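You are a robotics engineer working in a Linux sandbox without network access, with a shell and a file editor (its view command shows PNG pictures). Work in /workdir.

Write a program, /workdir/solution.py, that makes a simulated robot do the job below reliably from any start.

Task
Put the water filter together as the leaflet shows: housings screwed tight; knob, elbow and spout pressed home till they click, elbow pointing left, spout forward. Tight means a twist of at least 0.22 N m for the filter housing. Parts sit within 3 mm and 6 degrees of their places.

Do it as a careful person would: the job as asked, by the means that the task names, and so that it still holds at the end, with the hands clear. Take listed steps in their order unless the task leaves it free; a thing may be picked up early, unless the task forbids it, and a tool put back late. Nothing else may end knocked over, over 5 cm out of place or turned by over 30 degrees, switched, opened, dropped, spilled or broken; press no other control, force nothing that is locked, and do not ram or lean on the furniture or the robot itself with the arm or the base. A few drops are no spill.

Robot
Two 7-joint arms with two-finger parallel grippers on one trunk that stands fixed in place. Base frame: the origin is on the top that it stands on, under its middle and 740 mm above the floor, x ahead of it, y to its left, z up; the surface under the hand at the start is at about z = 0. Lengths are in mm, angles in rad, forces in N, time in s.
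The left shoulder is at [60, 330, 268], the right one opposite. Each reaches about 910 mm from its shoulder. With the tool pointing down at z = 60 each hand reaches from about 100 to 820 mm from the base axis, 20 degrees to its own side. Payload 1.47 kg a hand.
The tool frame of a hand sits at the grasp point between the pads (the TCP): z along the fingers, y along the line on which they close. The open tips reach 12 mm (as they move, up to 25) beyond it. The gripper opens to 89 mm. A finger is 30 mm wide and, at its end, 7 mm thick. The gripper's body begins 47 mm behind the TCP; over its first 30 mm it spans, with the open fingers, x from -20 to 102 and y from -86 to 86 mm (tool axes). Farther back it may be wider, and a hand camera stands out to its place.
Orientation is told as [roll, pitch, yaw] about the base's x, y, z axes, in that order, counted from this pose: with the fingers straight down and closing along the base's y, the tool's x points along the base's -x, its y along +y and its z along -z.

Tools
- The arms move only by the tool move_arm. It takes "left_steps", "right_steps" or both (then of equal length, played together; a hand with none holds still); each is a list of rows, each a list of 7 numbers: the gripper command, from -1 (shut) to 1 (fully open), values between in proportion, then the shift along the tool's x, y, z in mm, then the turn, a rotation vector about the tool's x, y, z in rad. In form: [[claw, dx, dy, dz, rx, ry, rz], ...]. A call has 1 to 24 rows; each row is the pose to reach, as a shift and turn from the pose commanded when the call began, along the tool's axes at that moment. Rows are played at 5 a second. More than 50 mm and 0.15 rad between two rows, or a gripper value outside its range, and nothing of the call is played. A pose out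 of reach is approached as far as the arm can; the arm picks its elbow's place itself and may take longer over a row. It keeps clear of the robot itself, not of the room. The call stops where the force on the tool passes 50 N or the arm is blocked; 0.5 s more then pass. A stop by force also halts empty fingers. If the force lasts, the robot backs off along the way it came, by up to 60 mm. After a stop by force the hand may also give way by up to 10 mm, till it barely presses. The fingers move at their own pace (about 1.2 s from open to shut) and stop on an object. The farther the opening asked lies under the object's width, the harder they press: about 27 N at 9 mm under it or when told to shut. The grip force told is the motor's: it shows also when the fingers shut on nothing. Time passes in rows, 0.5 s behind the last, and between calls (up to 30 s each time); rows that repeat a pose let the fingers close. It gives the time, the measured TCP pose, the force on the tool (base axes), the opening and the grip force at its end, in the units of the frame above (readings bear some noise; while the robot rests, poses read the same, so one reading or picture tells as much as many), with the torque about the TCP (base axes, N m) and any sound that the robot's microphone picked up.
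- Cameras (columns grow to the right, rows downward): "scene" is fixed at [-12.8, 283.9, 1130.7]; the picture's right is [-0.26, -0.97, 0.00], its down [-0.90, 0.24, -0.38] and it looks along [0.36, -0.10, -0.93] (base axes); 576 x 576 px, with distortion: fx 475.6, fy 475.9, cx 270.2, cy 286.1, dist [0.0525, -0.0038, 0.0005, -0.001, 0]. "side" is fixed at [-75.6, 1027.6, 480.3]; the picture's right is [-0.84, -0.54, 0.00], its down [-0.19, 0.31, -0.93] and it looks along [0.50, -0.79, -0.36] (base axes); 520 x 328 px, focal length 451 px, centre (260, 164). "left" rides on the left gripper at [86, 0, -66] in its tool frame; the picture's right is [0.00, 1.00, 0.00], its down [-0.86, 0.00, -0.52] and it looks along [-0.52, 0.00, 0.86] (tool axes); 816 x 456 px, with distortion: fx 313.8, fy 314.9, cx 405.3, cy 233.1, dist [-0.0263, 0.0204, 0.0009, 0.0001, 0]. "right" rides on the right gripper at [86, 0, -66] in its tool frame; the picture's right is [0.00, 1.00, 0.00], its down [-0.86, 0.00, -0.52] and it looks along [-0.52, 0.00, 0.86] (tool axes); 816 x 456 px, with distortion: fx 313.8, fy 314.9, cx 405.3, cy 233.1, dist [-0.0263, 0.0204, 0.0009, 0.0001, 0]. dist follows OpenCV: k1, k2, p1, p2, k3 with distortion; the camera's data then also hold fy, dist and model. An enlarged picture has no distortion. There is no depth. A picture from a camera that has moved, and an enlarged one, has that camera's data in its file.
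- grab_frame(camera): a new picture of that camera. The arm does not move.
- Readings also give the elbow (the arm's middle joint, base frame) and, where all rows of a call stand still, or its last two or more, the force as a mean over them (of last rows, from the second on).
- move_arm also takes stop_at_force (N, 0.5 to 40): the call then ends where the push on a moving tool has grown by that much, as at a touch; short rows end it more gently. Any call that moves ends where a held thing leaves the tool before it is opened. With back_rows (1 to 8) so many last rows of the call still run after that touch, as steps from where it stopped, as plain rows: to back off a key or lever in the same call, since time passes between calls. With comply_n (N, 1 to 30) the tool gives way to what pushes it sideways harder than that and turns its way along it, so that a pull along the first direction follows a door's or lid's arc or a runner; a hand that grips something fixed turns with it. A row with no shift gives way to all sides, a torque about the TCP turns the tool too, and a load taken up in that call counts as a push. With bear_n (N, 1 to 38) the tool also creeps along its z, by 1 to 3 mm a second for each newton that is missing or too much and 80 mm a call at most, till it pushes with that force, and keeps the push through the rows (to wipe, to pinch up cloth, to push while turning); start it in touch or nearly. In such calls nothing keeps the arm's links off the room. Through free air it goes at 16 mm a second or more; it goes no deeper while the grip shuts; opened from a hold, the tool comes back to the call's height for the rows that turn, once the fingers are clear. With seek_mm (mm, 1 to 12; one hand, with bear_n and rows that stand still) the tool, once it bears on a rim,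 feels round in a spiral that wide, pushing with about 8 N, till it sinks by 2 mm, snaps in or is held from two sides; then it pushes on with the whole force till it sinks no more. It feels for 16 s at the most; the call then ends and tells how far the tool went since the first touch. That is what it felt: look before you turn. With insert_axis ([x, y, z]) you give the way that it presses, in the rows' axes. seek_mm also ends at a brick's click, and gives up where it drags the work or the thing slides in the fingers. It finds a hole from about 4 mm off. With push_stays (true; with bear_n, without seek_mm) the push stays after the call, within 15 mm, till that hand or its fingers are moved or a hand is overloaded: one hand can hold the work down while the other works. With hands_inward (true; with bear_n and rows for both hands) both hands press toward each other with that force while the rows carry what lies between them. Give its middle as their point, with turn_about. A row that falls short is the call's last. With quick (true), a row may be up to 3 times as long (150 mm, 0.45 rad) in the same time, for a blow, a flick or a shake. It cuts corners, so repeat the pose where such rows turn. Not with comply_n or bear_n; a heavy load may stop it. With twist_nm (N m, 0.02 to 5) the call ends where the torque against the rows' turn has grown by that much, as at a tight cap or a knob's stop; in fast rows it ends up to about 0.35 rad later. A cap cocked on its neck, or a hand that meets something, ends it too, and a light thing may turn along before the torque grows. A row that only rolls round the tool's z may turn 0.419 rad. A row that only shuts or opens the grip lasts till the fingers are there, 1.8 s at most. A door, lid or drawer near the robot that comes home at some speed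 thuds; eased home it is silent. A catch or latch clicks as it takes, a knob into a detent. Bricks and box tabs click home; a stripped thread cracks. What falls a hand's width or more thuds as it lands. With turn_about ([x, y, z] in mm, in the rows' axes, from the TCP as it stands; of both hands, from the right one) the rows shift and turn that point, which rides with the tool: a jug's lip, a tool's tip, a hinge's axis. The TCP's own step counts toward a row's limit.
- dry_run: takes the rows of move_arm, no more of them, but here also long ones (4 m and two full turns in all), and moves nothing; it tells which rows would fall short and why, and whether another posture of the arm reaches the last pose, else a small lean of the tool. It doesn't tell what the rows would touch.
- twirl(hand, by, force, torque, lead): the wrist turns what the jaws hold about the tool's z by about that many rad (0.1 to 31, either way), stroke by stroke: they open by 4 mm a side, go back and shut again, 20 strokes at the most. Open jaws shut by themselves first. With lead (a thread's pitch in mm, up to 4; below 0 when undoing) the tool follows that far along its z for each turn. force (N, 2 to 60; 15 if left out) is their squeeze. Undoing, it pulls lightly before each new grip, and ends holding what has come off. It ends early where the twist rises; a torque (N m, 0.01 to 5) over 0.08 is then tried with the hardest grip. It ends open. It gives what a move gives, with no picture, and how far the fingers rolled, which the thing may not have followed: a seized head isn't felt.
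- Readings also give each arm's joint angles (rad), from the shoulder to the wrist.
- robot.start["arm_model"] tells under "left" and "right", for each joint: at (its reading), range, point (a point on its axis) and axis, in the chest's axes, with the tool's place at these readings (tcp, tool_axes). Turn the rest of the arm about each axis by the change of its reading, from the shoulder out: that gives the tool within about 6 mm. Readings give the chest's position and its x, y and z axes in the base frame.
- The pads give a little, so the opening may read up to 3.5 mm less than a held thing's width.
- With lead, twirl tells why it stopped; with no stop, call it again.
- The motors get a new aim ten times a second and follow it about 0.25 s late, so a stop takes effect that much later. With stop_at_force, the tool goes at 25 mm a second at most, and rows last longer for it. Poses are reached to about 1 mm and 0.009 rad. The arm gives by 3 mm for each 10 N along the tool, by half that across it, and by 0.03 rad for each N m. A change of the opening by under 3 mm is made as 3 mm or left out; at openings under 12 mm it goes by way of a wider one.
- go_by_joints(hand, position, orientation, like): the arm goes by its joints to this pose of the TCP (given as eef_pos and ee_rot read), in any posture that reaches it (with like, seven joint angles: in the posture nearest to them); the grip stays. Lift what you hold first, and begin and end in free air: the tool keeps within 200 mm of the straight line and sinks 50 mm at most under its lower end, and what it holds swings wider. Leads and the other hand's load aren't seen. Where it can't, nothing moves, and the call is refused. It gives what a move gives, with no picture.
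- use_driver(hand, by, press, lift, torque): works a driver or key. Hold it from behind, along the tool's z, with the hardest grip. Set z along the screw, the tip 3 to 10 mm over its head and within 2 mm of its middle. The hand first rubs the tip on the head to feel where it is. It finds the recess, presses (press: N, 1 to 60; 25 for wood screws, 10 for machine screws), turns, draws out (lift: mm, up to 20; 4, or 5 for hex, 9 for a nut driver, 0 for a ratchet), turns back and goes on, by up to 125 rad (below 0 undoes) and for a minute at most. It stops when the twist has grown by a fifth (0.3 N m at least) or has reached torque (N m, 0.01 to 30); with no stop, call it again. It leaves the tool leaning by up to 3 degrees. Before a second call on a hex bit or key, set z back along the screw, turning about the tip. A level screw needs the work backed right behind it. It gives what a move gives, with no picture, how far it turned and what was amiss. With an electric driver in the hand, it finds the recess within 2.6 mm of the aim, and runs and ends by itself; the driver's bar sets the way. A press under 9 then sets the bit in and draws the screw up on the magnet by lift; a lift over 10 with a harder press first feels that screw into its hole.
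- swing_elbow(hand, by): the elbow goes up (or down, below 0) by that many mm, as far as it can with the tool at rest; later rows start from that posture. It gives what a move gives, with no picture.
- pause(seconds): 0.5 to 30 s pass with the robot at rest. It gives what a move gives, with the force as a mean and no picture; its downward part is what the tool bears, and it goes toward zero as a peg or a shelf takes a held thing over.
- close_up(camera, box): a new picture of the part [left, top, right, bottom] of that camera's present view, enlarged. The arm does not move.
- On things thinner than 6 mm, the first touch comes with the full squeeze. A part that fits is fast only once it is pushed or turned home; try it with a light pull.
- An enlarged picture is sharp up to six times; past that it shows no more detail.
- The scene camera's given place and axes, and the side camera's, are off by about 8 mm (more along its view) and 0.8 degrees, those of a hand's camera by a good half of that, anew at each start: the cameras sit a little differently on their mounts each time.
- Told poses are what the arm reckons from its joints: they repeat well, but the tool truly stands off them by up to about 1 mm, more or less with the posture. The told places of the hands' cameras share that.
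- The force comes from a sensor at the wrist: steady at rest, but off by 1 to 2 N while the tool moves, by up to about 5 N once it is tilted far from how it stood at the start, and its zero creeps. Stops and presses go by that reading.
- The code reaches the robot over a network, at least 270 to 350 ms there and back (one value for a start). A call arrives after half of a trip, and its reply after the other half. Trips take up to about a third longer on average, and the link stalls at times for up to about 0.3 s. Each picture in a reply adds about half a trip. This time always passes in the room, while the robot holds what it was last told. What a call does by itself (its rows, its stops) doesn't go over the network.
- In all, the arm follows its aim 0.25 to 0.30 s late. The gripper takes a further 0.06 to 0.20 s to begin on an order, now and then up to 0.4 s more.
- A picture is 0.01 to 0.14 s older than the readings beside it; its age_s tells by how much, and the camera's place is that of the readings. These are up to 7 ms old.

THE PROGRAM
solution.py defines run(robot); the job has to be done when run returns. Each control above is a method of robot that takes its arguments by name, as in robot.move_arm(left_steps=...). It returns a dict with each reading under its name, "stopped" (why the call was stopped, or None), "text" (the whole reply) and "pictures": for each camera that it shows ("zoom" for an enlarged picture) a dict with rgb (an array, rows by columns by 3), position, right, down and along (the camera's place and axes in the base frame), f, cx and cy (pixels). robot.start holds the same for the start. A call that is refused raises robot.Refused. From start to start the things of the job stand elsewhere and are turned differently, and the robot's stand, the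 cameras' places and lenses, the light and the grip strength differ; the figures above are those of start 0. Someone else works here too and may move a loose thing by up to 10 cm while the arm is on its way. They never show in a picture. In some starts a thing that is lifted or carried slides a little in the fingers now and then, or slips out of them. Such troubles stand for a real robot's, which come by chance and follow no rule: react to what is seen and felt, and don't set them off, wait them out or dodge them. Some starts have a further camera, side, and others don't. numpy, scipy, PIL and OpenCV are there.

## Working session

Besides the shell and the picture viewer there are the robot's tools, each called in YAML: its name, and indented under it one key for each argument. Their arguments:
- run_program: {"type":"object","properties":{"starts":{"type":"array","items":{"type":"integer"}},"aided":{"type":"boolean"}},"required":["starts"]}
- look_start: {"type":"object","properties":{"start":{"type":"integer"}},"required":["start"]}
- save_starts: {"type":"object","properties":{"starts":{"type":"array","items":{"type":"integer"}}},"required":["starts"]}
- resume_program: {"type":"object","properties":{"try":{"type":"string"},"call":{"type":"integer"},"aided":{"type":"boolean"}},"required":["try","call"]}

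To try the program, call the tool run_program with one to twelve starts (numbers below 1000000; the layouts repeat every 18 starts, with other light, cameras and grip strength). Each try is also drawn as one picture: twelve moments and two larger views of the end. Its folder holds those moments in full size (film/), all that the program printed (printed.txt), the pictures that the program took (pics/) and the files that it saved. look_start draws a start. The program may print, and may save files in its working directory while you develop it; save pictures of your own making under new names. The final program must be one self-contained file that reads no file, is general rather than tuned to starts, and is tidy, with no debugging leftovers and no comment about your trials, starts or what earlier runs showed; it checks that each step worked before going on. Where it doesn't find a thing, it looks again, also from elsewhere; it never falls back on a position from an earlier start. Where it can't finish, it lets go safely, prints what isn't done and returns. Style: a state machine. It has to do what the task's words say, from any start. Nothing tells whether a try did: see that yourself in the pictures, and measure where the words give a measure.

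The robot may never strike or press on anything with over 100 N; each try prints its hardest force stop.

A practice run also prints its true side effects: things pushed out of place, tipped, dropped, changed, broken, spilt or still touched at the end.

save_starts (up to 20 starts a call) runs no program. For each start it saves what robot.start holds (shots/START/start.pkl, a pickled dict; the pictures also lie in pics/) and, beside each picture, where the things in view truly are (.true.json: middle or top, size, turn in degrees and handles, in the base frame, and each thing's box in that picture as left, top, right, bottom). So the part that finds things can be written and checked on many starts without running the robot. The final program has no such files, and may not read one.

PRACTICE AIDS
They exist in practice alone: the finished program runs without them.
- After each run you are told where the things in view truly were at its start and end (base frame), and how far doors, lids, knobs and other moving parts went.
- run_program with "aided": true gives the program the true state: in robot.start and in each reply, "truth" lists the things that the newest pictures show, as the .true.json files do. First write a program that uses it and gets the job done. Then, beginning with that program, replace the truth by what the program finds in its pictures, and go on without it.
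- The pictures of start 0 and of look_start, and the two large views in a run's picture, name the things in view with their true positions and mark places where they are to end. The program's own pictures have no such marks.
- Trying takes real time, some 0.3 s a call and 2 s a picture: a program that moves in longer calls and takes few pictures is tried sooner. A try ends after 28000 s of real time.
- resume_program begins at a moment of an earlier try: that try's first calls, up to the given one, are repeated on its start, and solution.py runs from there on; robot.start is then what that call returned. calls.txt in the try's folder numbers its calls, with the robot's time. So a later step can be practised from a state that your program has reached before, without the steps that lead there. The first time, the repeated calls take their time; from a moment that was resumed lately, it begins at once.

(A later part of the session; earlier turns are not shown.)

```bash
cd /workdir; ls; ls dev; wc -l dev/p[0-9a-z]_*.py; cat dev/k.sh
```

```text
dev
pics
runs
shots
solution.py
start0
tr.py
e1.py
e10.py
e2.py
e3.py
e4.py
e5.py
e6.py
e7.py
e8.py
e9.py
e_common.py
fing.py
k.sh
kin.py
lib0.py
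m9l.npy
m9lt.npy
m9r.npy
m9rt.npy
mont.py
mounts.pkl
off.py
p1_geom.py
p2_outline.py
p3_view.py
p4_solids.py
p5_hand.py
p6_things.py
p7_room.py
p8_arm.py
p9_plan.py
pa_job.py
t1.py
t2.py
t3.py
t4.py
t5.py
t6.py
t7.py
t8.py
t9.py
tp.py
util.py
   72 dev/p1_geom.py
  103 dev/p2_outline.py
  264 dev/p3_view.py
   90 dev/p4_solids.py
   57 dev/p5_hand.py
  120 dev/p6_things.py
   96 dev/p7_room.py
  183 dev/p8_arm.py
   79 dev/p9_plan.py
  429 dev/pa_job.py
 1493 total
#!/bin/bash
# run an offline test with all final pieces
export OMP_NUM_THREADS=1 OPENBLAS_NUM_THREADS=1; ulimit -v 2500000
cd /workdir/dev; t=$1; shift; cat $(LC_ALL=C ls p[0-9a-z]_*.py) util.py $t > /tmp/k_$$.py; timeout 500 python3 -u /tmp/k_$$.py "$@"; rm /tmp/k_$$.py
```

```bash
cd /workdir/dev; cat p1_geom.py p2_outline.py p3_view.py
```

```text
import copy
import enum
import functools
import itertools
import re
from dataclasses import dataclass, field, replace

import cv2
import numpy as np
from scipy.spatial.transform import Rotation
from scipy.stats import qmc

# --------------------------------------------------------------------------------------
# Frames: 4 x 4 matrices, lengths in mm
# --------------------------------------------------------------------------------------

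X, Y, Z = np.eye(3)


def frame(origin=(0, 0, 0), axes=np.eye(3)):
    pose = np.eye(4)
    pose[:3, :3], pose[:3, 3] = axes, origin
    return pose


def turn(axis, angle):
    return frame(axes=Rotation.from_rotvec(np.asarray(axis, float) * angle).as_matrix())


def inverse(pose):
    return frame(-pose[:3, :3].T @ pose[:3, 3], pose[:3, :3].T)


def apply(pose, points):
    return np.asarray(points, float) @ pose[:3, :3].T + pose[:3, 3]


def raised(pose, height):
    return frame(Z * height) @ pose


def backed(tool, way):
    return tool @ frame(-way * Z)


def levelled(pose):
    return frame(pose[:3, 3] * (1, 1, 0)) @ turn(Z, np.arctan2(pose[1, 0], pose[0, 0]))


def all_round(count):
    return np.arange(count) * 2 * np.pi / count


def unit(vectors):
    return vectors / (np.linalg.norm(vectors, axis=-1, keepdims=True) + 1e-12)


def rotvec(pose):
    return Rotation.from_matrix(pose[:3, :3]).as_rotvec()


def distance(one, other):
    return float(np.linalg.norm(one[:3, 3] - other[:3, 3]))


def angle_between(one, other):
    return float(np.arccos(np.clip(unit(one) @ unit(other), -1, 1)))


def box_corners(low, high):
    return np.array(list(itertools.product(*zip(low, high))), float)


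# --------------------------------------------------------------------------------------
# Outlines. A feature maps the eye's place to edge points, their tangents and the
# directions in which its colour ends; a shape is a list of (colour, feature).
# --------------------------------------------------------------------------------------


def round_about(radius):
    angles = np.linspace(0, 2 * np.pi, int(np.clip(2 * radius, 20, 44)), endpoint=False)
    outward = np.c_[np.cos(angles), np.sin(angles), 0 * angles]
    return outward, np.cross(Z, outward)


def circle(centre, radius, facing=1):
    """A round edge on a face that looks up (facing 1) or down (facing -1)."""
    outward, tangent = round_about(radius)

    def feature(eye):
        count = len(outward) if (eye[2] - centre[2]) * facing > 0 else 0
        return centre + radius * outward[:count], tangent[:count], outward[:count]
    return feature


def rims(radius, low, high, side=1, faces=(-1, 1)):
    """The stretches of a cylinder's two rims that bound it (side 1) or its bore (side -1).

    faces names the ends that are bare: -1 the lower one, 1 the upper one.
    """
    outward, tangent = round_about(radius)

    def feature(eye):
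        found = []
        for height, facing in ((low, -1), (high, 1)):
            points = radius * outward + height * Z
            wall_seen = side * np.sum(outward * (eye - points), 1) > 0
            bounds = wall_seen != (facing in faces and (eye[2] - height) * facing > 0)
            found.append((points[bounds], tangent[bounds], side * outward[bounds] + facing * Z))
        return tuple(np.concatenate(column) for column in zip(*found))
    return feature


def tube(path, radius):
    """Both flanks of a round rod along the path."""
    path = np.asarray(path, float)
    tangent = unit(np.gradient(path, axis=0))

    def feature(eye):
        sight = eye - path
        sight -= tangent * np.sum(sight * tangent, 1, keepdims=True)
        lean = np.minimum(radius / np.linalg.norm(sight, axis=1, keepdims=True), 1)
        across = np.cross(tangent, unit(sight)) * np.sqrt(1 - lean ** 2)
        outward = np.concatenate([lean * unit(sight) + across, lean * unit(sight) - across])
        return np.tile(path, (2, 1)) + radius * outward, np.tile(tangent, (2, 1)), outward
    return feature


def spaced(start, end, step=3.0):
    count = max(2, int(np.linalg.norm(np.subtract(end, start)) / step) + 1)
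    return np.linspace(start, end, count)


def flanks(radius, low, high):
    return tube(spaced(low * Z, high * Z, max(2.0, (high - low) / 14)), radius)


def line(start, end, outward, step=3.0, seen_from=0):
    """A straight edge, if need be only as seen from outside (seen_from 1) or from inside (-1)."""
    points = spaced(start, end, step)
    tangent, outward = (np.tile(unit(np.array(v, float)), (len(points), 1))
                        for v in (points[1] - points[0], outward))

    def feature(eye):
        count = 0 if seen_from * (eye - points[0]) @ outward[0] < 0 else len(points)
        return points[:count], tangent[:count], outward[:count]
    return feature


def oblong(centre, half_x, half_y, corner, **manner):
    """The four sides of a level rectangle, without its corners."""
    sides = []
    for outward, along, reach, length in ((X, Y, half_x, half_y), (Y, X, half_y, half_x)):
        for sign in (1, -1):
            middle, half = centre + sign * reach * outward, (length - corner) * along
            sides.append(line(middle - half, middle + half, sign * outward, **manner))
    return sides


def placed(pose, feature):
    back = inverse(pose)

    def moved(eye):
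        points, tangent, outward = feature(apply(back, eye))
        return apply(pose, points), tangent @ pose[:3, :3].T, outward @ pose[:3, :3].T
    return moved


def drum(colour, radius, low, high, faces=(-1, 1)):
    return [(colour, rims(radius, low, high, faces=faces)), (colour, flanks(radius, low + 1, high - 1))]


def moved_shape(pose, shape):
    return [(colour, placed(pose, feature)) for colour, feature in shape]


# --------------------------------------------------------------------------------------
# Pictures, and fitting a shape's pose to them
# --------------------------------------------------------------------------------------

# Colour: (how much of it a pixel has, the step in that measure that makes a clear edge)
COLOURS = {
    "blue": (lambda r, g, b: (b - r) / (r + g + b), 0.10),
    "red": (lambda r, g, b: (r - g) / (r + g + b), 0.12),
    "yellow": (lambda r, g, b: (np.minimum(r, g) - b) / (r + g + b), 0.09),
    "green": (lambda r, g, b: (g - np.maximum(r, b)) / (r + g + b), 0.06),
    "dark": (lambda r, g, b: -np.log(r + g + b), 0.25),
    "plain": (lambda r, g, b: -(np.abs(g - r) + np.abs(g - b)) / (r + g + b), 0.05),
    "any": (lambda r, g, b: np.log(np.dstack([r, g, b])), 0.10),
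}


class View:
    """One picture with its camera's pose and the solids that cover parts of it."""

    def __init__(self, picture, pose, covers=()):
        self.rgb = picture["rgb"]
        self.place(pose)
        self.focal = np.array([picture["f"], picture.get("fy", picture["f"])])
        self.centre = np.array([picture["cx"], picture["cy"]])
        self.lens = np.array(picture.get("dist", np.zeros(5)), float)
        self.size = np.array(self.rgb.shape[1::-1])
        self.covers = list(covers)
        self._channels = {}

    def place(self, pose):
        self.pose, self.eye = pose, pose[:3, 3]

    def behind(self, solids):
        """The same view, with what these solids hide left out."""
        view = copy.copy(self)
        view.covers = [*self.covers, Solids(solids)]
        return view

    def channel(self, colour):
        if colour not in self._channels:
            smooth = cv2.GaussianBlur(self.rgb.astype(np.float32), (0, 0), 0.9) + 10
            self._channels[colour] = COLOURS[colour][0](*cv2.split(smooth))
        return self._channels[colour]

    def project(self, points):
        local = (points - self.eye) @ self.pose[:3, :3]
        depth = np.maximum(local[..., 2], 1e-3)
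        x, y = np.clip(local[..., 0] / depth, -3, 3), np.clip(local[..., 1] / depth, -3, 3)
        k1, k2, p1, p2, _ = self.lens
        r2 = x * x + y * y
        gain = 1 + r2 * (k1 + r2 * k2)
        bent = np.stack([x * gain + 2 * p1 * x * y + p2 * (r2 + 2 * x * x),
                         y * gain + 2 * p2 * x * y + p1 * (r2 + 2 * y * y)], -1)
        return bent * self.focal + self.centre

    def shows(self, points, border=3):
        pixels = self.project(points)
        shown = np.all((pixels > border) & (pixels < self.size - 1 - border), -1)
        shown &= (points - self.eye) @ self.pose[:3, 2] > 20
        for cover in self.covers:
            shown[shown] = ~cover.hides(self.eye, points[shown])
        return shown

    def sample(self, colour, pixels):
        pixels = pixels.astype(np.float32)
        return cv2.remap(self.channel(colour), pixels[..., 0], pixels[..., 1], cv2.INTER_LINEAR,
                         borderMode=cv2.BORDER_REPLICATE)

    def contrast(self, colour, inside, outside):
        """The step from outside to inside, in units of a clear edge."""
        step = (self.sample(colour, inside) - self.sample(colour, outside)) / COLOURS[colour][1]
        return np.abs(step).max(-1) if colour == "any" else step


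class Edges:
    """The edge points of one colour that a view should show of a shape at a pose."""

    def __init__(self, view, colour, points, tangent, outward, pivot, axes):
        self.view, self.colour = view, colour
        self.pixels = view.project(points)
        along = unit(view.project(points + 0.1 * tangent) - self.pixels)
        normal = np.c_[along[:, 1], -along[:, 0]]
        across = unit(np.cross(tangent, view.eye - points))
        across *= np.sign(np.sum(across * outward, 1, keepdims=True))
        scale = np.sum(normal * (view.project(points + 0.1 * across) - self.pixels), 1) / 0.1
        self.along, self.normal = along, normal * np.sign(scale)[:, None]
        self.scale = np.abs(scale) + 1e-6
        moves = [np.broadcast_to(axis, points.shape) for axis in axes.T]
        moves += [np.cross(axis, points - pivot) for axis in axes.T]
        self.flow = np.stack([view.project(points + 1e-3 * move) - self.pixels
                              for move in moves], -1) / 1e-3

    def votes(self, steps, slack):
        """For each trial step of the pose, how many points lie on their edge within slack mm."""
        pixels = self.pixels + np.einsum("pij,sj->spi", self.flow, steps)
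        gap = self.normal * np.maximum(slack * self.scale, 1.3)[:, None]
        return np.clip(self.view.contrast(self.colour, pixels - gap, pixels + gap), 0, 1).sum(1)

    def nearest(self, reach):
        """Each point's way in pixels to the best edge within reach mm, and that edge's contrast."""
        span = np.maximum(reach * self.scale, 2.0)[:, None]
        grid = np.linspace(-1, 1, 25)
        pixels = self.pixels[:, None] + self.normal[:, None] * (span * grid)[..., None]
        gap = (self.normal * np.maximum(span / 10, 1.2))[:, None]
        contrast = sum(self.view.contrast(self.colour, pixels + aside - gap, pixels + aside + gap)
                       for aside in self.along[:, None] * np.array([-1.5, 0, 1.5])[:, None, None, None]) / 3
        before, here, after = contrast[:, :-2], contrast[:, 1:-1], contrast[:, 2:]
        merit = np.sqrt(np.clip(here, 0, 4)) * (1 - 0.6 * grid[1:-1] ** 2)
        merit[(here < before) | (here < after)] = 0
        rows, best = np.arange(len(here)), merit.argmax(1)
        before, here, after = before[rows, best], here[rows, best], after[rows, best]
        between = np.clip((after - before) / (2 * (2 * here - before - after) + 1e-9), -0.5, 0.5)
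        offset = (grid[best + 1] + between * (grid[1] - grid[0])) * span[:, 0]
        return offset, np.where(merit[rows, best] > 0, here, 0)


def edges_of(shape, pose, views, axes):
    found = []
    for view in views:
        eye, by_colour = apply(inverse(pose), view.eye), {}
        for colour, feature in shape:
            by_colour.setdefault(colour, []).append(feature(eye))
        for colour, pieces in by_colour.items():
            points, tangent, outward = (np.concatenate(column) @ pose[:3, :3].T
                                        for column in zip(*pieces))
            points += pose[:3, 3]
            shown = view.shows(points)
            if shown.any():
                found.append(Edges(view, colour, points[shown], tangent[shown], outward[shown],
                                   pose[:3, 3], axes))
    return found


@dataclass
class Fit:
    pose: np.ndarray
    support: float = 0.0        # the share of the expected edge points that were found
    count: int = 0              # how many were found
    doubt: np.ndarray = field(default_factory=lambda: np.full(6, np.inf))

    @property
    def merit(self):
        """The support, discounted where little of the shape was in view."""
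        return self.support * self.count / (self.count + 15)


def likeness(shape, pose, views, slack):
    """A quick measure, from 0 to 1, of how well the views show a shape within slack mm of a pose."""
    edges = edges_of(shape, pose, views, np.eye(3))
    return sum(e.votes(np.zeros((1, 6)), slack)[0] for e in edges) / (15 + sum(len(e.pixels) for e in edges))


TRIAL_STEPS = np.r_[np.zeros((1, 6)), 2 * qmc.Sobol(6, seed=1).random(1024) - 1]


def fit(shape, start, spread, views, axes=np.eye(3), grain=0.3):
    """Fit a pose that may lie off start by spread (three shifts, three turns, along axes).

    grain is how closely, in mm, the views can be expected to agree with the shape.
    """
    spread, total = np.maximum(spread, 1e-5), np.zeros(6)

    def pose():
        axes_now = Rotation.from_rotvec(axes @ total[3:]).as_matrix() @ start[:3, :3]
        return frame(start[:3, 3] + axes @ total[:3], axes_now)

    span = spread.astype(float)
    for _ in range(4):
        edges = edges_of(shape, pose(), views, axes)
        if not edges:
            return Fit(start)
        sweep = np.concatenate([np.abs(np.einsum("pi,pij->pj", e.normal, e.flow)) / e.scale[:, None]
                                for e in edges]).mean(0) * span
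        slack = max(0.25 * np.linalg.norm(sweep), grain)
        steps = TRIAL_STEPS * span
        votes = sum(e.votes(steps, slack) for e in edges)
        total += steps[np.argmax(votes * (1 - 0.03 * np.sum(((total + steps) / spread) ** 2, 1)))]
        span *= 0.45
        if slack <= 1.5 * grain:
            break

    for reach in np.maximum(np.array([2.5, 1.6, 1.0, 0.0, 0.0]) * slack, 3 * grain):
        edges = edges_of(shape, pose(), views, axes)
        if not edges:
            return Fit(start)
        offset, contrast = (np.concatenate(column) for column in zip(*(e.nearest(reach) for e in edges)))
        slope = np.concatenate([np.einsum("pi,pij->pj", e.normal, e.flow) for e in edges])
        noise = np.maximum(np.concatenate([e.scale for e in edges]) * reach / 3, 0.7)
        step = np.zeros(6)
        for _ in range(4):
            miss = (offset - slope @ step) / noise
            weight = np.clip(2 * contrast - 0.5, 0, 1) / (noise * (1 + miss ** 2)) ** 2
            stiffness = slope.T @ (weight[:, None] * slope) / 4 + np.diag(4 / spread ** 2)
            step = np.linalg.solve(stiffness, slope.T @ (weight * offset) / 4 - 4 * total / spread ** 2)
        total += step
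    found = (np.abs(miss) < 1.5) & (contrast > 0.5)
    return Fit(pose(), found.mean(), int(found.sum()), np.sqrt(np.diag(np.linalg.inv(stiffness))))


class Plan:
    """The table as seen from above, pieced together from several views."""

    CELL = 3.0

    def __init__(self, views, low, high):
        self.views, self.layers, self.sights = views, {}, {}
        ticks = [np.arange(start, end, 3 * self.CELL) for start, end in zip(low, high)]
        self.coarse = np.stack(np.meshgrid(*ticks, indexing="ij"), -1)
        self.grid = self.refined(self.coarse)

    @staticmethod
    def refined(values):
        return cv2.resize(values.astype(np.float32), None, fx=3, fy=3)

    def sight(self, view, height):
        """The coarse cells' pixels in a view, and the weight that the view has for them."""
        if (view, height) not in self.sights:
            points = np.dstack([self.coarse, np.full(self.coarse.shape[:2], height)])
            weight = view.shows(points.reshape(-1, 3)).reshape(points.shape[:2]) * unit(view.eye - points)[..., 2] ** 4
            self.sights[view, height] = view.project(points), weight
        return self.sights[view, height]

    def layer(self, colour, height):
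        """How much of the colour there is at this height, in units of a clear edge; nan where unseen."""
        if (colour, height) not in self.layers:
            total = weights = 0
            for view in self.views:
                pixels, weight = map(self.refined, self.sight(view, height))
                total += np.atleast_3d(view.sample(colour, pixels))[..., 0] * weight
                weights += weight
            self.layers[colour, height] = total / np.where(weights > 0.01, weights, np.nan) / COLOURS[colour][1]
        return self.layers[colour, height]

    def extent(self, colour):
        """The corners of the box round the wide stretches that have this colour."""
        amount = self.layer(colour, 0)
        mask = cv2.medianBlur((amount > 0.6 * np.nanpercentile(amount, 90)).astype(np.uint8), 5)
        rows, columns = (np.flatnonzero(mask.sum(axis) * self.CELL > 100) for axis in (1, 0))
        return self.grid[rows[0], columns[0]], self.grid[rows[-1], columns[-1]]

    def matches(self, shape, rest, yaws):
        """Poses, each the rest turned by a yaw and shifted, where the shape's outline shows; the best first."""
        outline = []
        for colour, feature in shape:
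            outline += [((colour, 10 * round(point[2] / 10)), point[:2], unit(way[:2]))
                        for point, tangent, way in zip(*placed(rest, feature)(5000 * Z + 1))
                        if np.hypot(*way[:2]) > 0.5 and abs(tangent[2]) < 0.9]
        outline = outline[::1 + len(outline) // 110]
        margin = int(max(np.hypot(*point) for _, point, _ in outline) / self.CELL) + 3
        layers = {key: np.pad(self.layer(*key), margin, mode="edge") for key in {key for key, _, _ in outline}}
        rows, columns = self.grid.shape[:2]
        scores = np.zeros((len(yaws), rows, columns), np.float32)
        for score, yaw in zip(scores, yaws):
            for key, point, (x, y) in outline:
                cross = (point + 3.5 * np.array([(-x, -y), (x, y), (-y, x), (y, -x)])) @ turn(Z, yaw)[:2, :2].T
                inside, outside, before, after = (layers[key][i:i + rows, j:j + columns]
                                                  for i, j in margin + np.rint(cross / self.CELL).astype(int))
                step = np.abs(inside - outside) if key[0] == "any" else inside - outside
                score += np.minimum(np.fmax(step - np.abs(before - after), 0), 1)
        best = scores.max(0) / len(outline)
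        peaks = np.argwhere(best == cv2.dilate(best, np.ones((9, 9))))
        for i, j in peaks[np.argsort(-best[tuple(peaks.T)])]:
            yield frame((*self.grid[i, j], 0)) @ turn(Z, yaws[scores[:, i, j].argmax()]) @ rest
```

```bash
cd /workdir/dev; cat p4_solids.py p5_hand.py p6_things.py
```

```text
# --------------------------------------------------------------------------------------
# Solids: boxes and cylinders that take up room and hide what lies behind them
# --------------------------------------------------------------------------------------


@dataclass
class Solid:
    pose: np.ndarray
    half: np.ndarray
    is_round: bool = False
    is_floor: bool = False      # a well-known surface that the fingers may come close to


def block(low, high, **manner):
    return Solid(frame(np.add(low, high) / 2), np.abs(np.subtract(high, low)) / 2, **manner)


def rod(radius, start, end):
    along = np.subtract(end, start)
    axes = Rotation.align_vectors([along], [Z])[0].as_matrix()
    half = np.array([radius, radius, np.linalg.norm(along) / 2])
    return Solid(frame(np.add(start, end) / 2, axes), half, is_round=True)


def post(radius, low, high, x=0.0, y=0.0):
    return block((x - radius, y - radius, low), (x + radius, y + radius, high), is_round=True)


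def moved(pose, solids):
    return [replace(solid, pose=pose @ solid.pose) for solid in solids]


def skin(solids, step=12.0):
    """Points all over the solids' surfaces."""
    found = []
    for solid in solids:
        ticks = [np.linspace(-1, 1, int(np.ceil(2 * half / step)) + 1) for half in solid.half]
        grid = np.stack(np.meshgrid(*ticks), -1).reshape(-1, 3)
        grid = grid[np.abs(grid).max(1) == 1]
        if solid.is_round:
            grid[:, :2] = unit(grid[:, :2]) * np.abs(grid[:, :2]).max(1, keepdims=True)
        found.append(apply(solid.pose, grid * solid.half))
    return np.concatenate(found)


class Solids:
    FLOOR_GAIN = 8.0            # a gap to a floor counts this many times

    def __init__(self, solids):
        self.back = np.array([inverse(solid.pose) for solid in solids])
        self.middle = np.array([solid.pose[:3, 3] for solid in solids])
        self.half = np.array([solid.half for solid in solids])[:, None]
        self.size = np.linalg.norm(self.half[:, 0], axis=1)
        self.is_round = np.array([solid.is_round for solid in solids])[:, None]
        self.gain = np.array([self.FLOOR_GAIN if solid.is_floor else 1.0 for solid in solids])[:, None]

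    def _local(self, points, which=slice(None)):
        back = self.back[which]
        return np.atleast_2d(points) @ back[:, :3, :3].transpose(0, 2, 1) + back[:, None, :3, 3]

    def _gaps(self, points, which=slice(None)):
        local = np.abs(self._local(points, which))
        radial = np.hypot(local[..., :1], local[..., 1:2])
        across = np.where(self.is_round[which, None], radial * (1, 0), local[..., :2])
        out = np.concatenate([across, local[..., 2:]], -1) - self.half[which]
        return np.linalg.norm(np.maximum(out, 0), axis=-1) + np.minimum(out.max(-1), 0)

    def gap(self, points, radii=0.0, enough=40.0):
        """The least distance from balls round the points to any solid, up to enough."""
        middle = points.mean(0)
        size = np.max(np.linalg.norm(points - middle, axis=1) + radii)
        near = self._gaps(middle)[:, 0] < size + enough
        return float(np.min((self._gaps(points, near) - radii) * self.gain[near], initial=enough))

    def hides(self, eye, points):
        """Which of the points have a solid between them and the eye."""
        rays = points + 2.5 * unit(eye - points) - eye
        to_middle = self.middle - eye
        reach = np.sqrt(np.maximum(np.sum(to_middle ** 2, 1) - self.size ** 2, 0))
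        ray_index, index = np.nonzero((unit(rays) @ to_middle.T > reach) | (reach == 0))
        start, half = self._local(eye)[index, 0].T, self.half[index, 0].T
        ray = np.einsum("nij,nj->in", self.back[index, :3, :3], rays[ray_index]) + 1e-9
        one, other = (-half - start) / ray, (half - start) / ray
        enter, leave = np.minimum(one, other).max(0), np.maximum(one, other).min(0)
        a, b = ray[0] ** 2 + ray[1] ** 2, ray[0] * start[0] + ray[1] * start[1]
        root = np.sqrt(np.maximum(b * b - a * (start[0] ** 2 + start[1] ** 2 - half[0] ** 2), 0))
        enter = np.where(self.is_round[index, 0], np.maximum(enter, (-b - root) / a), enter)
        leave = np.where(self.is_round[index, 0], np.minimum(leave, (-b + root) / a), leave)
        return np.bincount(ray_index[np.maximum(enter, 0) < np.minimum(leave, 1)], minlength=len(points)) > 0

# --------------------------------------------------------------------------------------
# The hand, in the tool's frame
# --------------------------------------------------------------------------------------

FULL_OPENING = 89.0
DOWN = frame(axes=np.diag([-1.0, 1.0, -1.0]))
CAMERA_MOUNT = frame((86.5, 0, -66.8), Rotation.from_matrix(
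    [[0, -0.8562, -0.5167], [1, 0, 0], [0, -0.5167, 0.8562]]).as_matrix())
CAMERA_SLANT = np.arcsin(0.5167)


def tip_reach(opening):
    """How far the fingertips stand beyond the TCP: the fingers swing on links of 55 mm."""
    return np.sqrt(55 ** 2 - (opening / 2 - 8.9) ** 2) - 30


def finger_solids(opening):
    inner, tip = opening / 2, tip_reach(opening)
    steps = ((0, 7, tip - 12, tip), (0, 14, tip - 38, tip - 12), (3, 25, tip - 50, tip - 38),
             (3, 33, tip - 62, tip - 50), (3, max(42, 53 - inner), -100, tip - 62))
    return [block((-16, side * (inner + near), back), (16, side * (inner + far), front))
            for side in (1, -1) for near, far, back, front in steps]


HAND_BODY = [
    block((-23, -52, -77), (23, 52, -47)), block((-38, -52, -150), (38, 52, -77)),
    post(42, -260, -150), block((-58, -16, -120), (-34, 16, -82)), block((-12, -56, -174), (12, -38, -153)),
    block((73, -13, -99), (110, 13, -67)), rod(13, (36, 0, -122), (82, 0, -90)),
]


@functools.lru_cache(None)
def hand_skin(opening):
    return np.r_[skin(finger_solids(opening), 11), skin(HAND_BODY, 22)]


def finger_outline(opening):
    """The edges of the wide open fingers against the room, as the hand's camera sees them."""
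    tip = tip_reach(opening)
    edges = (((-14.85, 0, -35), (-14.85, 0, -10), -X), ((-9, 0, -1.25), (8, 0, -1.25), Z),
             ((16, 6.8, -19), (16, 6.8, -8), Y), ((8, 13.7, -37), (8, 13.7, -18), Y),
             ((14, 2.6, -0.5), (14, 5.6, -0.5), Z))
    shift = np.array([0, opening / 2, tip])
    return [("dark", line((start + shift) * mirror, (end + shift) * mirror, outward * mirror, step=0.6))
            for mirror in ((1, 1, 1), (1, -1, 1)) for start, end, outward in edges]


def fit_mount(views, opening):
    """Where the camera really sits on the hand, from how it sees the open fingers."""
    for view in views:
        view.place(CAMERA_MOUNT)
        view.covers.clear()
    outline = moved_shape(inverse(CAMERA_MOUNT), finger_outline(opening))
    found = fit(outline, CAMERA_MOUNT, [10, 10, 10, 0.02, 0.02, 0.02], views, grain=0.08)
    return replace(found, pose=CAMERA_MOUNT @ inverse(found.pose) @ CAMERA_MOUNT)


# --------------------------------------------------------------------------------------
# The things of the job. A part's frame has z up as it sits on the base, and x the way it points.
# --------------------------------------------------------------------------------------


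@dataclass(eq=False)
class Kind:
    name: str
    shape: list
    solids: list
    rests: list = field(default_factory=lambda: [frame()])      # how it can lie on a level floor
    is_round: bool = False
    yaws: np.ndarray = field(default_factory=lambda: all_round(36))     # the turns under which it is looked for

    def skin(self):
        return skin(self.solids, 8)

    def middle(self):
        return (self.skin.min(0) + self.skin.max(0)) / 2


@dataclass(eq=False)
class Thing:
    kind: Kind
    pose: np.ndarray

    @property
    def solids(self):
        return moved(self.pose, self.kind.solids)

    @property
    def skin(self):
        return apply(self.pose, self.kind.skin)

    @property
    def middle(self):
        return apply(self.pose, self.kind.middle)


def on_side(radius, length):
    return frame((-length / 2, 0, radius)) @ turn(Y, np.pi / 2)


def cartridge(name, colour):
    shape = drum(colour, 19, 0, 8, faces=(-1,)) + drum(colour, 19, 78, 86, faces=(1,))
    shape += [("any", flanks(18, 12, 74)), ("dark", circle(86 * Z, 6.3)), ("dark", circle(0 * Z, 6.3, -1))]
    return Kind(name, shape, [post(19, 0, 86)], [frame(), on_side(19, 86)], is_round=True)


def flat_rests(radius, middle):
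    return [frame(radius * Z) @ turn(X, side * np.pi / 2) @ frame(-np.array(middle)) for side in (1, -1)]


PORTS = {"sediment": (-85, 14), "carbon": (0, 14), "mineral": (85, 14)}
PORT_COLOURS = {"sediment": "yellow", "carbon": "dark", "mineral": "green"}
INLET, OUTLET, STEM = (-147, 14), (147, 14), (42.5, -47)

KNOB = Kind("knob", drum("blue", 12.5, 0, 15.5), [post(12.5, 0, 18)],
            [frame(), on_side(12.5, 18)], is_round=True)
SEAL = Kind("seal", [("red", rims(29, 0, 5)), ("red", rims(23.5, 0, 5, side=-1))],
            [post(29, 0, 5)], [frame(4 * Z)], is_round=True)
CARTRIDGES = {name: cartridge(f"{name} cartridge", colour) for name, colour in PORT_COLOURS.items()}
HOUSING = Kind("housing",
               drum("blue", 28, 0, 20.5, faces=(-1,)) + drum("blue", 28, 97.75, 103, faces=(1,))
               + [("any", flanks(28, 24, 93))],
               [post(28, 0, 105)], [frame(), on_side(28, 105)], is_round=True)

PLUG = [("any", flanks(5, -12, -2))]
ELBOW = Kind("elbow",
             PLUG + [("any", flanks(9, 1, 10)), ("any", rims(9, 0, 27.25)), ("any", circle(30 * Z, 7)),
                     ("any", tube(spaced((11, 0, 20), (21, 0, 20), 1.5), 8))]
             + moved_shape(frame(20 * Z) @ turn(Y, np.pi / 2), drum("blue", 7, 22.5, 26, faces=(1,))),
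             [post(5, -14, 0), post(9, 0, 30), rod(8.5, (0, 0, 20), (26, 0, 20))],
             flat_rests(9, (0, 0, 15)))

BEND = np.linspace(np.pi, 0, 25)
SPOUT_PIPE = np.r_[spaced(38 * Z, 111 * Z, 4), np.c_[30 + 30 * np.cos(BEND), 0 * BEND, 115 + 30 * np.sin(BEND)],
                   spaced((60, 0, 111), (60, 0, 102), 4)]
SPOUT = Kind("spout",
             PLUG + [("any", flanks(9, 1, 27)), ("any", rims(9, 0, 28, faces=(-1,))), ("any", tube(SPOUT_PIPE, 5))],
             [post(5, -14, 0), post(9, 0, 35), post(5, 35, 116), post(5, 100, 116, x=60)]
             + [rod(5, start, end) for start, end in zip(SPOUT_PIPE[19:43:6], SPOUT_PIPE[25:44:6])],
             flat_rests(7, (20, 0, 80)))

PLATE = block((-165, -63, 0), (165, 63, 32), is_floor=True)
BASE = Kind(
    "base",
    [("plain", side) for side in oblong(31 * Z, 164.2, 62.2, 6, step=8, seen_from=-1)]
    + [(PORT_COLOURS[name], side) for name, (x, _) in PORTS.items()
       for side in oblong(np.array([x, -25.3, 32]), 24.6, 5.2, 2, step=2)]
    + [edge for port in PORTS.values() for edge in moved_shape(
        frame((*port, 0)), [("any", circle(46 * Z, 21.1)), ("any", flanks(6, 48, 59))])]
    + [edge for socket in (INLET, OUTLET) for edge in moved_shape(
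        frame((*socket, 0)), [("any", rims(11, 32, 47.6)), ("any", circle(47.6 * Z, 5.15))])]
    + moved_shape(frame((*STEM, 0)), [("any", rims(8, 32, 35))]),
    [PLATE, post(8, 32, 46, *STEM), post(11, 32, 48, *INLET), post(11, 32, 48, *OUTLET)]
    + [solid for port in PORTS.values() for solid in (post(22.5, 32, 46, *port), post(6, 46, 62, *port))],
    yaws=all_round(120))

TRAY = Kind(
    "tray",
    [("plain", side) for side in oblong(0 * Z, 159, 119, 25, step=8, seen_from=1)
     + oblong(12 * Z, 160, 120, 25, step=8, seen_from=-1)],
    [block((-160, -120, 0), (160, 120, 4), is_floor=True)]
    + [block(np.multiply(low, (sign, sign, 1)), np.multiply(high, (sign, sign, 1))) for sign in (1, -1)
       for low, high in (((156, -120, 0), (160, 120, 12)), ((-160, 116, 0), (160, 120, 12)))],
    yaws=all_round(60) / 2)
HOLDER = Kind("holder", [], [post(12, -16, 0)])
HOLDERS = {ELBOW: frame((0, -42, 20)) @ turn(Z, -np.pi / 2), SPOUT: frame((100, -44, 20)) @ turn(Z, -np.pi / 2)}

LEAFLET = Kind(
    "leaflet",
    [("plain", line(-200 * Y, 200 * Y, -X, step=10))]
    + [("plain", line((5, side * 210, 10), (46, side * 210, 90), side * Y, step=6)) for side in (1, -1)],
    [*moved(turn(Y, -1.1), [block((0, -212, -60), (300, 212, 3))]), block((60, -212, 0), (160, 212, 110))],
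    yaws=np.linspace(-0.5, 0.5, 21))
WALL = Kind("wall", [], [block((0, -2000, -100), (500, 2000, 1500))])
```

```bash
cd /workdir/dev; cat p7_room.py p8_arm.py
```

```text
# --------------------------------------------------------------------------------------
# The room: what stands where
# --------------------------------------------------------------------------------------

TABLE_TOP = block((-300, -2000, -100), (1200, 2000, 0), is_floor=True)
MAST = [post(62, 0, 170), rod(30, (-20, 0, 100), (-200, 0, 600))]
UNSEEN_ROOM = [block((600, -2000, 0), (900, 2000, 1500)), block((-200, -2000, 0), (900, 2000, 190)),
               block((480, -2000, 0), (900, 2000, 270))]       # kept clear of until the room is seen


class Room:
    def __init__(self, fixtures):
        self.fixtures = [TABLE_TOP, *MAST, *fixtures]
        self.table = None
        self.assembly = BASE
        self.things = []

    def all(self, kind):
        return [thing for thing in self.things if thing.kind is kind]

    @property
    def base(self):
        return next(iter(self.all(self.assembly)), None)

    def solids(self, without=None):
        if self.table is None:
            return self.fixtures + UNSEEN_ROOM
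        return self.fixtures + [solid for thing in self.things if thing is not without for solid in thing.solids]

    def covers(self, without=None):
        return [solid for solid in self.solids(without) if not solid.is_floor or solid.half[2] > 10][1:]

    def floor_height(self, point):
        """The height of the table, tray or plate under a point."""
        return max(solid.pose[2, 3] + solid.half[2] for solid in self.solids() if solid.is_floor
                   and np.all(np.abs(apply(inverse(solid.pose), point)[:2]) < solid.half[:2]))

    def is_vacant(self, kind, pose):
        return Solids(self.solids()).gap(Thing(kind, raised(pose, 3)).middle[None]) > 0

    def free_spots(self, part, shoulder, count=8):
        """Spots on a level floor, with room all round and within easy reach, the nearest to the part first."""
        others = Solids([replace(solid, is_floor=False) for solid in self.solids(without=part)
                         if not solid.is_floor or solid.half[2] == PLATE.half[2]])
        low, high = self.table
        spots = [np.array([x, y, self.floor_height((x, y, 0))])
                 for x in np.arange(200, high[0] - 150, 30) for y in np.arange(low[1] + 90, high[1] - 90, 30)
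                 if 280 < np.hypot(x - shoulder[0], y - shoulder[1]) < 620]
        spots = [spot for spot in spots if others.gap(spot + np.outer((5, 50, 100), Z), enough=80) > 62]
        spots.sort(key=lambda spot: np.linalg.norm(spot - part.middle))
        chosen = []
        for spot in spots:
            if all(np.linalg.norm(spot - other) > 70 for other in chosen):
                chosen.append(spot)
        return chosen[:count]

    def seeds(self, kind, views, level, count):
        """The likeliest poses for a kind of thing that lies on a floor of about this height."""
        low, high = self.table
        plan = Plan(views, (high[0] - 330, low[1]) if kind is LEAFLET else low - 10, high + 10)
        for rest in kind.rests:
            yaws = [0] if kind.is_round and rest[2, 2] > 0.9 else kind.yaws
            poses = plan.matches(kind.shape, raised(rest, level), yaws)
            poses = (raised(pose, self.floor_height(pose[:3, 3]) - level) for pose in poses)
            poses = itertools.islice((pose for pose in poses if self.is_vacant(kind, pose)), 8 * count)
            yield from sorted(poses, key=lambda pose: -likeness(kind.shape, pose, views, 3.0))[:count]

    def find(self, kind, wanted, views):
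        """Add so many things of a kind, as far as the views show them."""
        views = [view.behind(self.covers()) for view in views]
        in_holders = [tray.pose @ turn(Z, yaw) @ HOLDERS[kind]
                      for tray in self.all(TRAY) for yaw in (0, np.pi) if kind in HOLDERS]
        is_part = kind not in (LEAFLET, self.assembly, TRAY)
        spread = (8, 8, 6, 0.04, 0.04, 0.15) if is_part else (6, 6, 1, 0.003, 0.003, 0.04)
        for seeds in (in_holders, self.seeds(kind, views, 3, wanted + 3), self.seeds(kind, views, 32, 12)):
            fits = [fit(kind.shape, seed, spread, views, grain=0.9) for seed in seeds]
            for found in sorted(fits, key=lambda found: -found.merit):
                if found.merit > 0.36 and self.is_vacant(kind, found.pose):
                    self.things.append(Thing(kind, found.pose))
                    if seeds is in_holders:
                        self.things.append(Thing(HOLDER, found.pose))
                    if len(self.all(kind)) == wanted:
                        return

    def survey(self, views, parts):
        """Find the table, what stands on it, and these kinds of part, each as often as it is listed."""
        self.things = []
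        self.table = Plan([view.behind(self.fixtures[1:]) for view in views], (-150, -950), (900, 950)).extent("green")
        self.things.append(Thing(WALL, frame(self.table[1][0] * X)))
        for kind, wanted in ((LEAFLET, 1), (self.assembly, 1), (TRAY, 2)):
            self.find(kind, wanted, views)
        for kind in (SEAL, HOUSING, CARTRIDGES["sediment"], CARTRIDGES["mineral"], KNOB, CARTRIDGES["carbon"], SPOUT, ELBOW):
            if kind in parts:
                self.find(kind, parts.count(kind), views)

# --------------------------------------------------------------------------------------
# The arms
# --------------------------------------------------------------------------------------


class Setback(Exception):
    """A step did not go as it should."""


class Linkage:
    """An arm's kinematics, for many postures at once."""

    def __init__(self, model, chest):
        self.home = np.array(model["at"])
        self.low, self.high = np.array(model["range"]).T
        self.points = apply(chest, model["point"])
        self.axes = unit(np.array(model["axis"]) @ chest[:3, :3].T)
        self.tool = chest @ frame(model["tcp"], Rotation.from_matrix(np.transpose(model["tool_axes"])).as_matrix())
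        self.shoulder = self.points[0]

    def forward(self, angles):
        """The tool's poses, and each joint's place and axis."""
        angles = np.atleast_2d(angles)
        chain, points, axes = np.tile(np.eye(4), (len(angles), 1, 1)), [], []
        for point, axis, change in zip(self.points, self.axes, (angles - self.home).T):
            points.append(chain[:, :3, :3] @ point + chain[:, :3, 3])
            axes.append(chain[:, :3, :3] @ axis)
            joint = np.tile(np.eye(4), (len(angles), 1, 1))
            joint[:, :3, :3] = Rotation.from_rotvec(change[:, None] * axis).as_matrix()
            joint[:, :3, 3] = point - joint[:, :3, :3] @ point
            chain = chain @ joint
        return chain @ self.tool, np.stack(points, 1), np.stack(axes, 1)

    def solve(self, poses):
        """Elbow-up postures for the poses, and how far each is from a limit (below 0: out of reach)."""
        poses = np.reshape(poses, (-1, 4, 4))
        wrist = poses[:, :3, 3] - 240 * poses[:, :3, 2] - self.shoulder
        angles = np.tile([0.0, 0.0, 0.0, 1.8, 0.0, 1.3, 0.0], (len(poses), 1))
        angles[:, 0] = np.arctan2(wrist[:, 1], wrist[:, 0]) * self.axes[0, 2]
        free = [0, 1, 3, 4, 5, 6]
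        for round_ in range(30):
            tool, points, axes = self.forward(angles)
            twist = Rotation.from_matrix(poses[:, :3, :3] @ tool[:, :3, :3].transpose(0, 2, 1)).as_rotvec()
            if round_ == 0:
                angles[:, 6] = np.sum(twist * axes[:, 6], 1)
                continue
            miss = np.c_[(poses[:, :3, 3] - tool[:, :3, 3]) / 300, twist]
            slopes = np.concatenate([np.cross(axes, tool[:, None, :3, 3] - points) / 300, axes], 2)[:, free]
            step = np.linalg.solve(slopes @ slopes.transpose(0, 2, 1) + 1e-3 * np.eye(6),
                                   slopes @ miss[..., None])[..., 0]
            angles[:, free] += step / np.maximum(np.abs(step).max(1, keepdims=True) / 0.4, 1)
            angles[:, 3] = np.clip(angles[:, 3], 0.05, 3.15)
        angles = (angles + np.pi) % (2 * np.pi) - np.pi
        leeway = np.minimum(angles - self.low, self.high - angles).min(1)
        return angles, np.where(np.linalg.norm(miss, axis=1) < 3e-3, leeway, -1.0)

    def bones(self, angles):
        """The tool's poses, and the shoulder, elbow, wrist and flange of each posture."""
        tool, points, _ = self.forward(angles)
        return tool, points[:, [0, 3, 5, 6]]


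class Arm:
    LINK_RADIUS = 62.0
    LEVERS = np.array([550, 550, 350, 450, 250, 300, 110])     # mm of travel for a rad of each joint

    def __init__(self, robot, name, readings):
        self.robot, self.name, self.readings = robot, name, readings
        chest = frame(readings["chest position"], np.transpose(readings["chest axes"]))
        self.linkage = Linkage(readings["arm_model"][name], chest)
        self.side = np.sign(self.linkage.shoulder[1])
        self.mount = CAMERA_MOUNT
        self.claw = 1.0
        self.sounds = []
        self.lens = readings["pictures"][name]

    def read(self, name):
        return np.array(self.readings[f"{self.name}_{name}"], float)

    @property
    def pose(self):
        return frame(self.read("eef_pos"), Rotation.from_euler("xyz", self.read("ee_rot")).as_matrix()) @ DOWN

    @property
    def opening(self):
        return float(self.read("opening"))

    def solids(self, angles=None):
        """The room that the arm takes up."""
        tool, bones = self.linkage.bones(self.read("joint angles") if angles is None else angles)
        links = [rod(self.LINK_RADIUS, start - 40 * unit(end - start), end + 40 * unit(end - start))
                 for start, end in zip(bones[0], bones[0, 1:])]
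        return links + moved(tool[0], HAND_BODY + finger_solids(self.opening))

    def gaps(self, angles, obstacles, points):
        """The room left round the arm, and round the points that ride on its tool, in each posture."""
        found = []
        for tool, (_, elbow, wrist, flange) in zip(*self.linkage.bones(angles)):
            balls = np.r_[np.linspace(elbow, wrist, 7), [flange]]
            radii = self.LINK_RADIUS + np.array([10, 3, 0, 0, 0, 0, 0, -15])
            found.append(min(obstacles.gap(apply(tool, points)), obstacles.gap(balls, radii)))
        return np.array(found)

    def call(self, control, **arguments):
        """Run one of the robot's controls; tell why it was stopped, if it was."""
        reply = getattr(self.robot, control)(**arguments)
        self.readings.update(reply)
        self.sounds += re.findall(r"\w+", " ".join(re.findall(r"heard: (.*)", reply["text"])))
        return reply["stopped"]

    def play(self, steps, **manner):
        rows = [[self.claw, *map(float, step)] for step in steps]
        return self.call("move_arm", **{f"{self.name}_steps": rows}, **manner)

    def go(self, goal, step=25.0, **manner):
        """Move the tool straight to the goal."""
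        while True:
            change = inverse(self.pose) @ goal
            whole = np.r_[change[:3, 3], rotvec(change)]
            count = 1 + int(max(np.linalg.norm(whole[:3]) / step, np.linalg.norm(whole[3:]) / 0.12))
            stopped = self.play([whole * k / count for k in range(1, min(count, 24) + 1)], **manner)
            if stopped or count <= 24:
                return stopped

    def route(self, goal, obstacles, points):
        """Postures that lead from the present one to the goal posture, clear of the obstacles."""
        start = self.read("joint angles")

        def stops_over(angles):
            tool = self.linkage.forward(angles)[0][0]
            inward = unit((self.linkage.shoulder - tool[:3, 3]) * (1, 1, 0))
            stops, leeway = self.linkage.solve([frame(up * Z + back * inward) @ tool
                                                for up, back in ((70, 0), (70, 90), (200, 0), (200, 130))])
            return [stop for stop in stops[leeway > 0.05] if self.gaps(stop, obstacles, points)[0] > 20]

        @functools.lru_cache(None)
        def is_clear(one, other):
            path = np.linspace(one, other, 3 + int(np.linalg.norm(np.subtract(other, one) * self.LEVERS) / 20))
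            gaps = self.gaps(path, obstacles, points)
            ramp = 2.5 * np.arange(len(path)) - 3
            return np.all(gaps >= np.minimum(20, np.minimum(gaps[0] + ramp, gaps[-1] + ramp[::-1])))

        ways = [[tuple(angles) for angles in (start, first, second, goal) if angles is not None]
                for first in [None, *stops_over(start)] for second in [None, *stops_over(goal)]]
        ways.sort(key=lambda way: np.linalg.norm(np.diff(way, axis=0) * self.LEVERS, axis=1).sum() + 50 * len(way))
        for way in ways:
            if all(map(is_clear, way, way[1:])):
                return [stop for one, other in zip(way, way[1:])
                        for stop in np.linspace(one, other, 2 + int(abs(other[0] - one[0]) / 1.2))[1:]]
        raise Setback(f"the {self.name} arm has no clear way")

    def travel(self, goal, obstacles, points):
        """Go by the joints to a pose of the tool."""
        angles, leeway = self.linkage.solve(goal)
        if leeway[0] < 0:
            raise Setback(f"the {self.name} arm does not reach there")
        stops = self.route(angles[0], obstacles, points)
        for stop, pose in zip(stops, [*self.linkage.forward(stops)[0][:-1], goal]):
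            orientation = Rotation.from_matrix((pose @ DOWN)[:3, :3]).as_euler("xyz")
            stopped = self.call("go_by_joints", hand=self.name, position=pose[:3, 3].tolist(),
                                orientation=orientation.tolist(), like=stop.tolist())
            if stopped:
                raise Setback(stopped)

    def set_opening(self, opening):
        self.claw = float(np.clip(2 * opening / FULL_OPENING - 1, -1, 1))
        self.play([np.zeros(6)])

    def look(self, around=None):
        """A picture at rest: the whole view, or the part of it round some points, enlarged."""
        self.call("pause", seconds=0.5)
        pose, fingers = self.pose @ self.mount, [Solids(moved(self.pose, finger_solids(self.opening)))]
        if around is None:
            return View(self.robot.grab_frame(camera=self.name)["pictures"][self.name], pose, fingers)
        whole = View(self.lens, pose)
        pixels = whole.project(around)
        low, high = pixels.min(0), pixels.max(0)
        size = whole.size * np.clip(np.max((high - low + 16) / whole.size), 1 / 6, 1)
        corner = np.clip((low + high - size) / 2, 0, whole.size - size)
        box = [int(value) for value in (*corner, *(corner + size))]
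        return View(self.robot.close_up(camera=self.name, box=box)["pictures"]["zoom"], pose, fingers)
```

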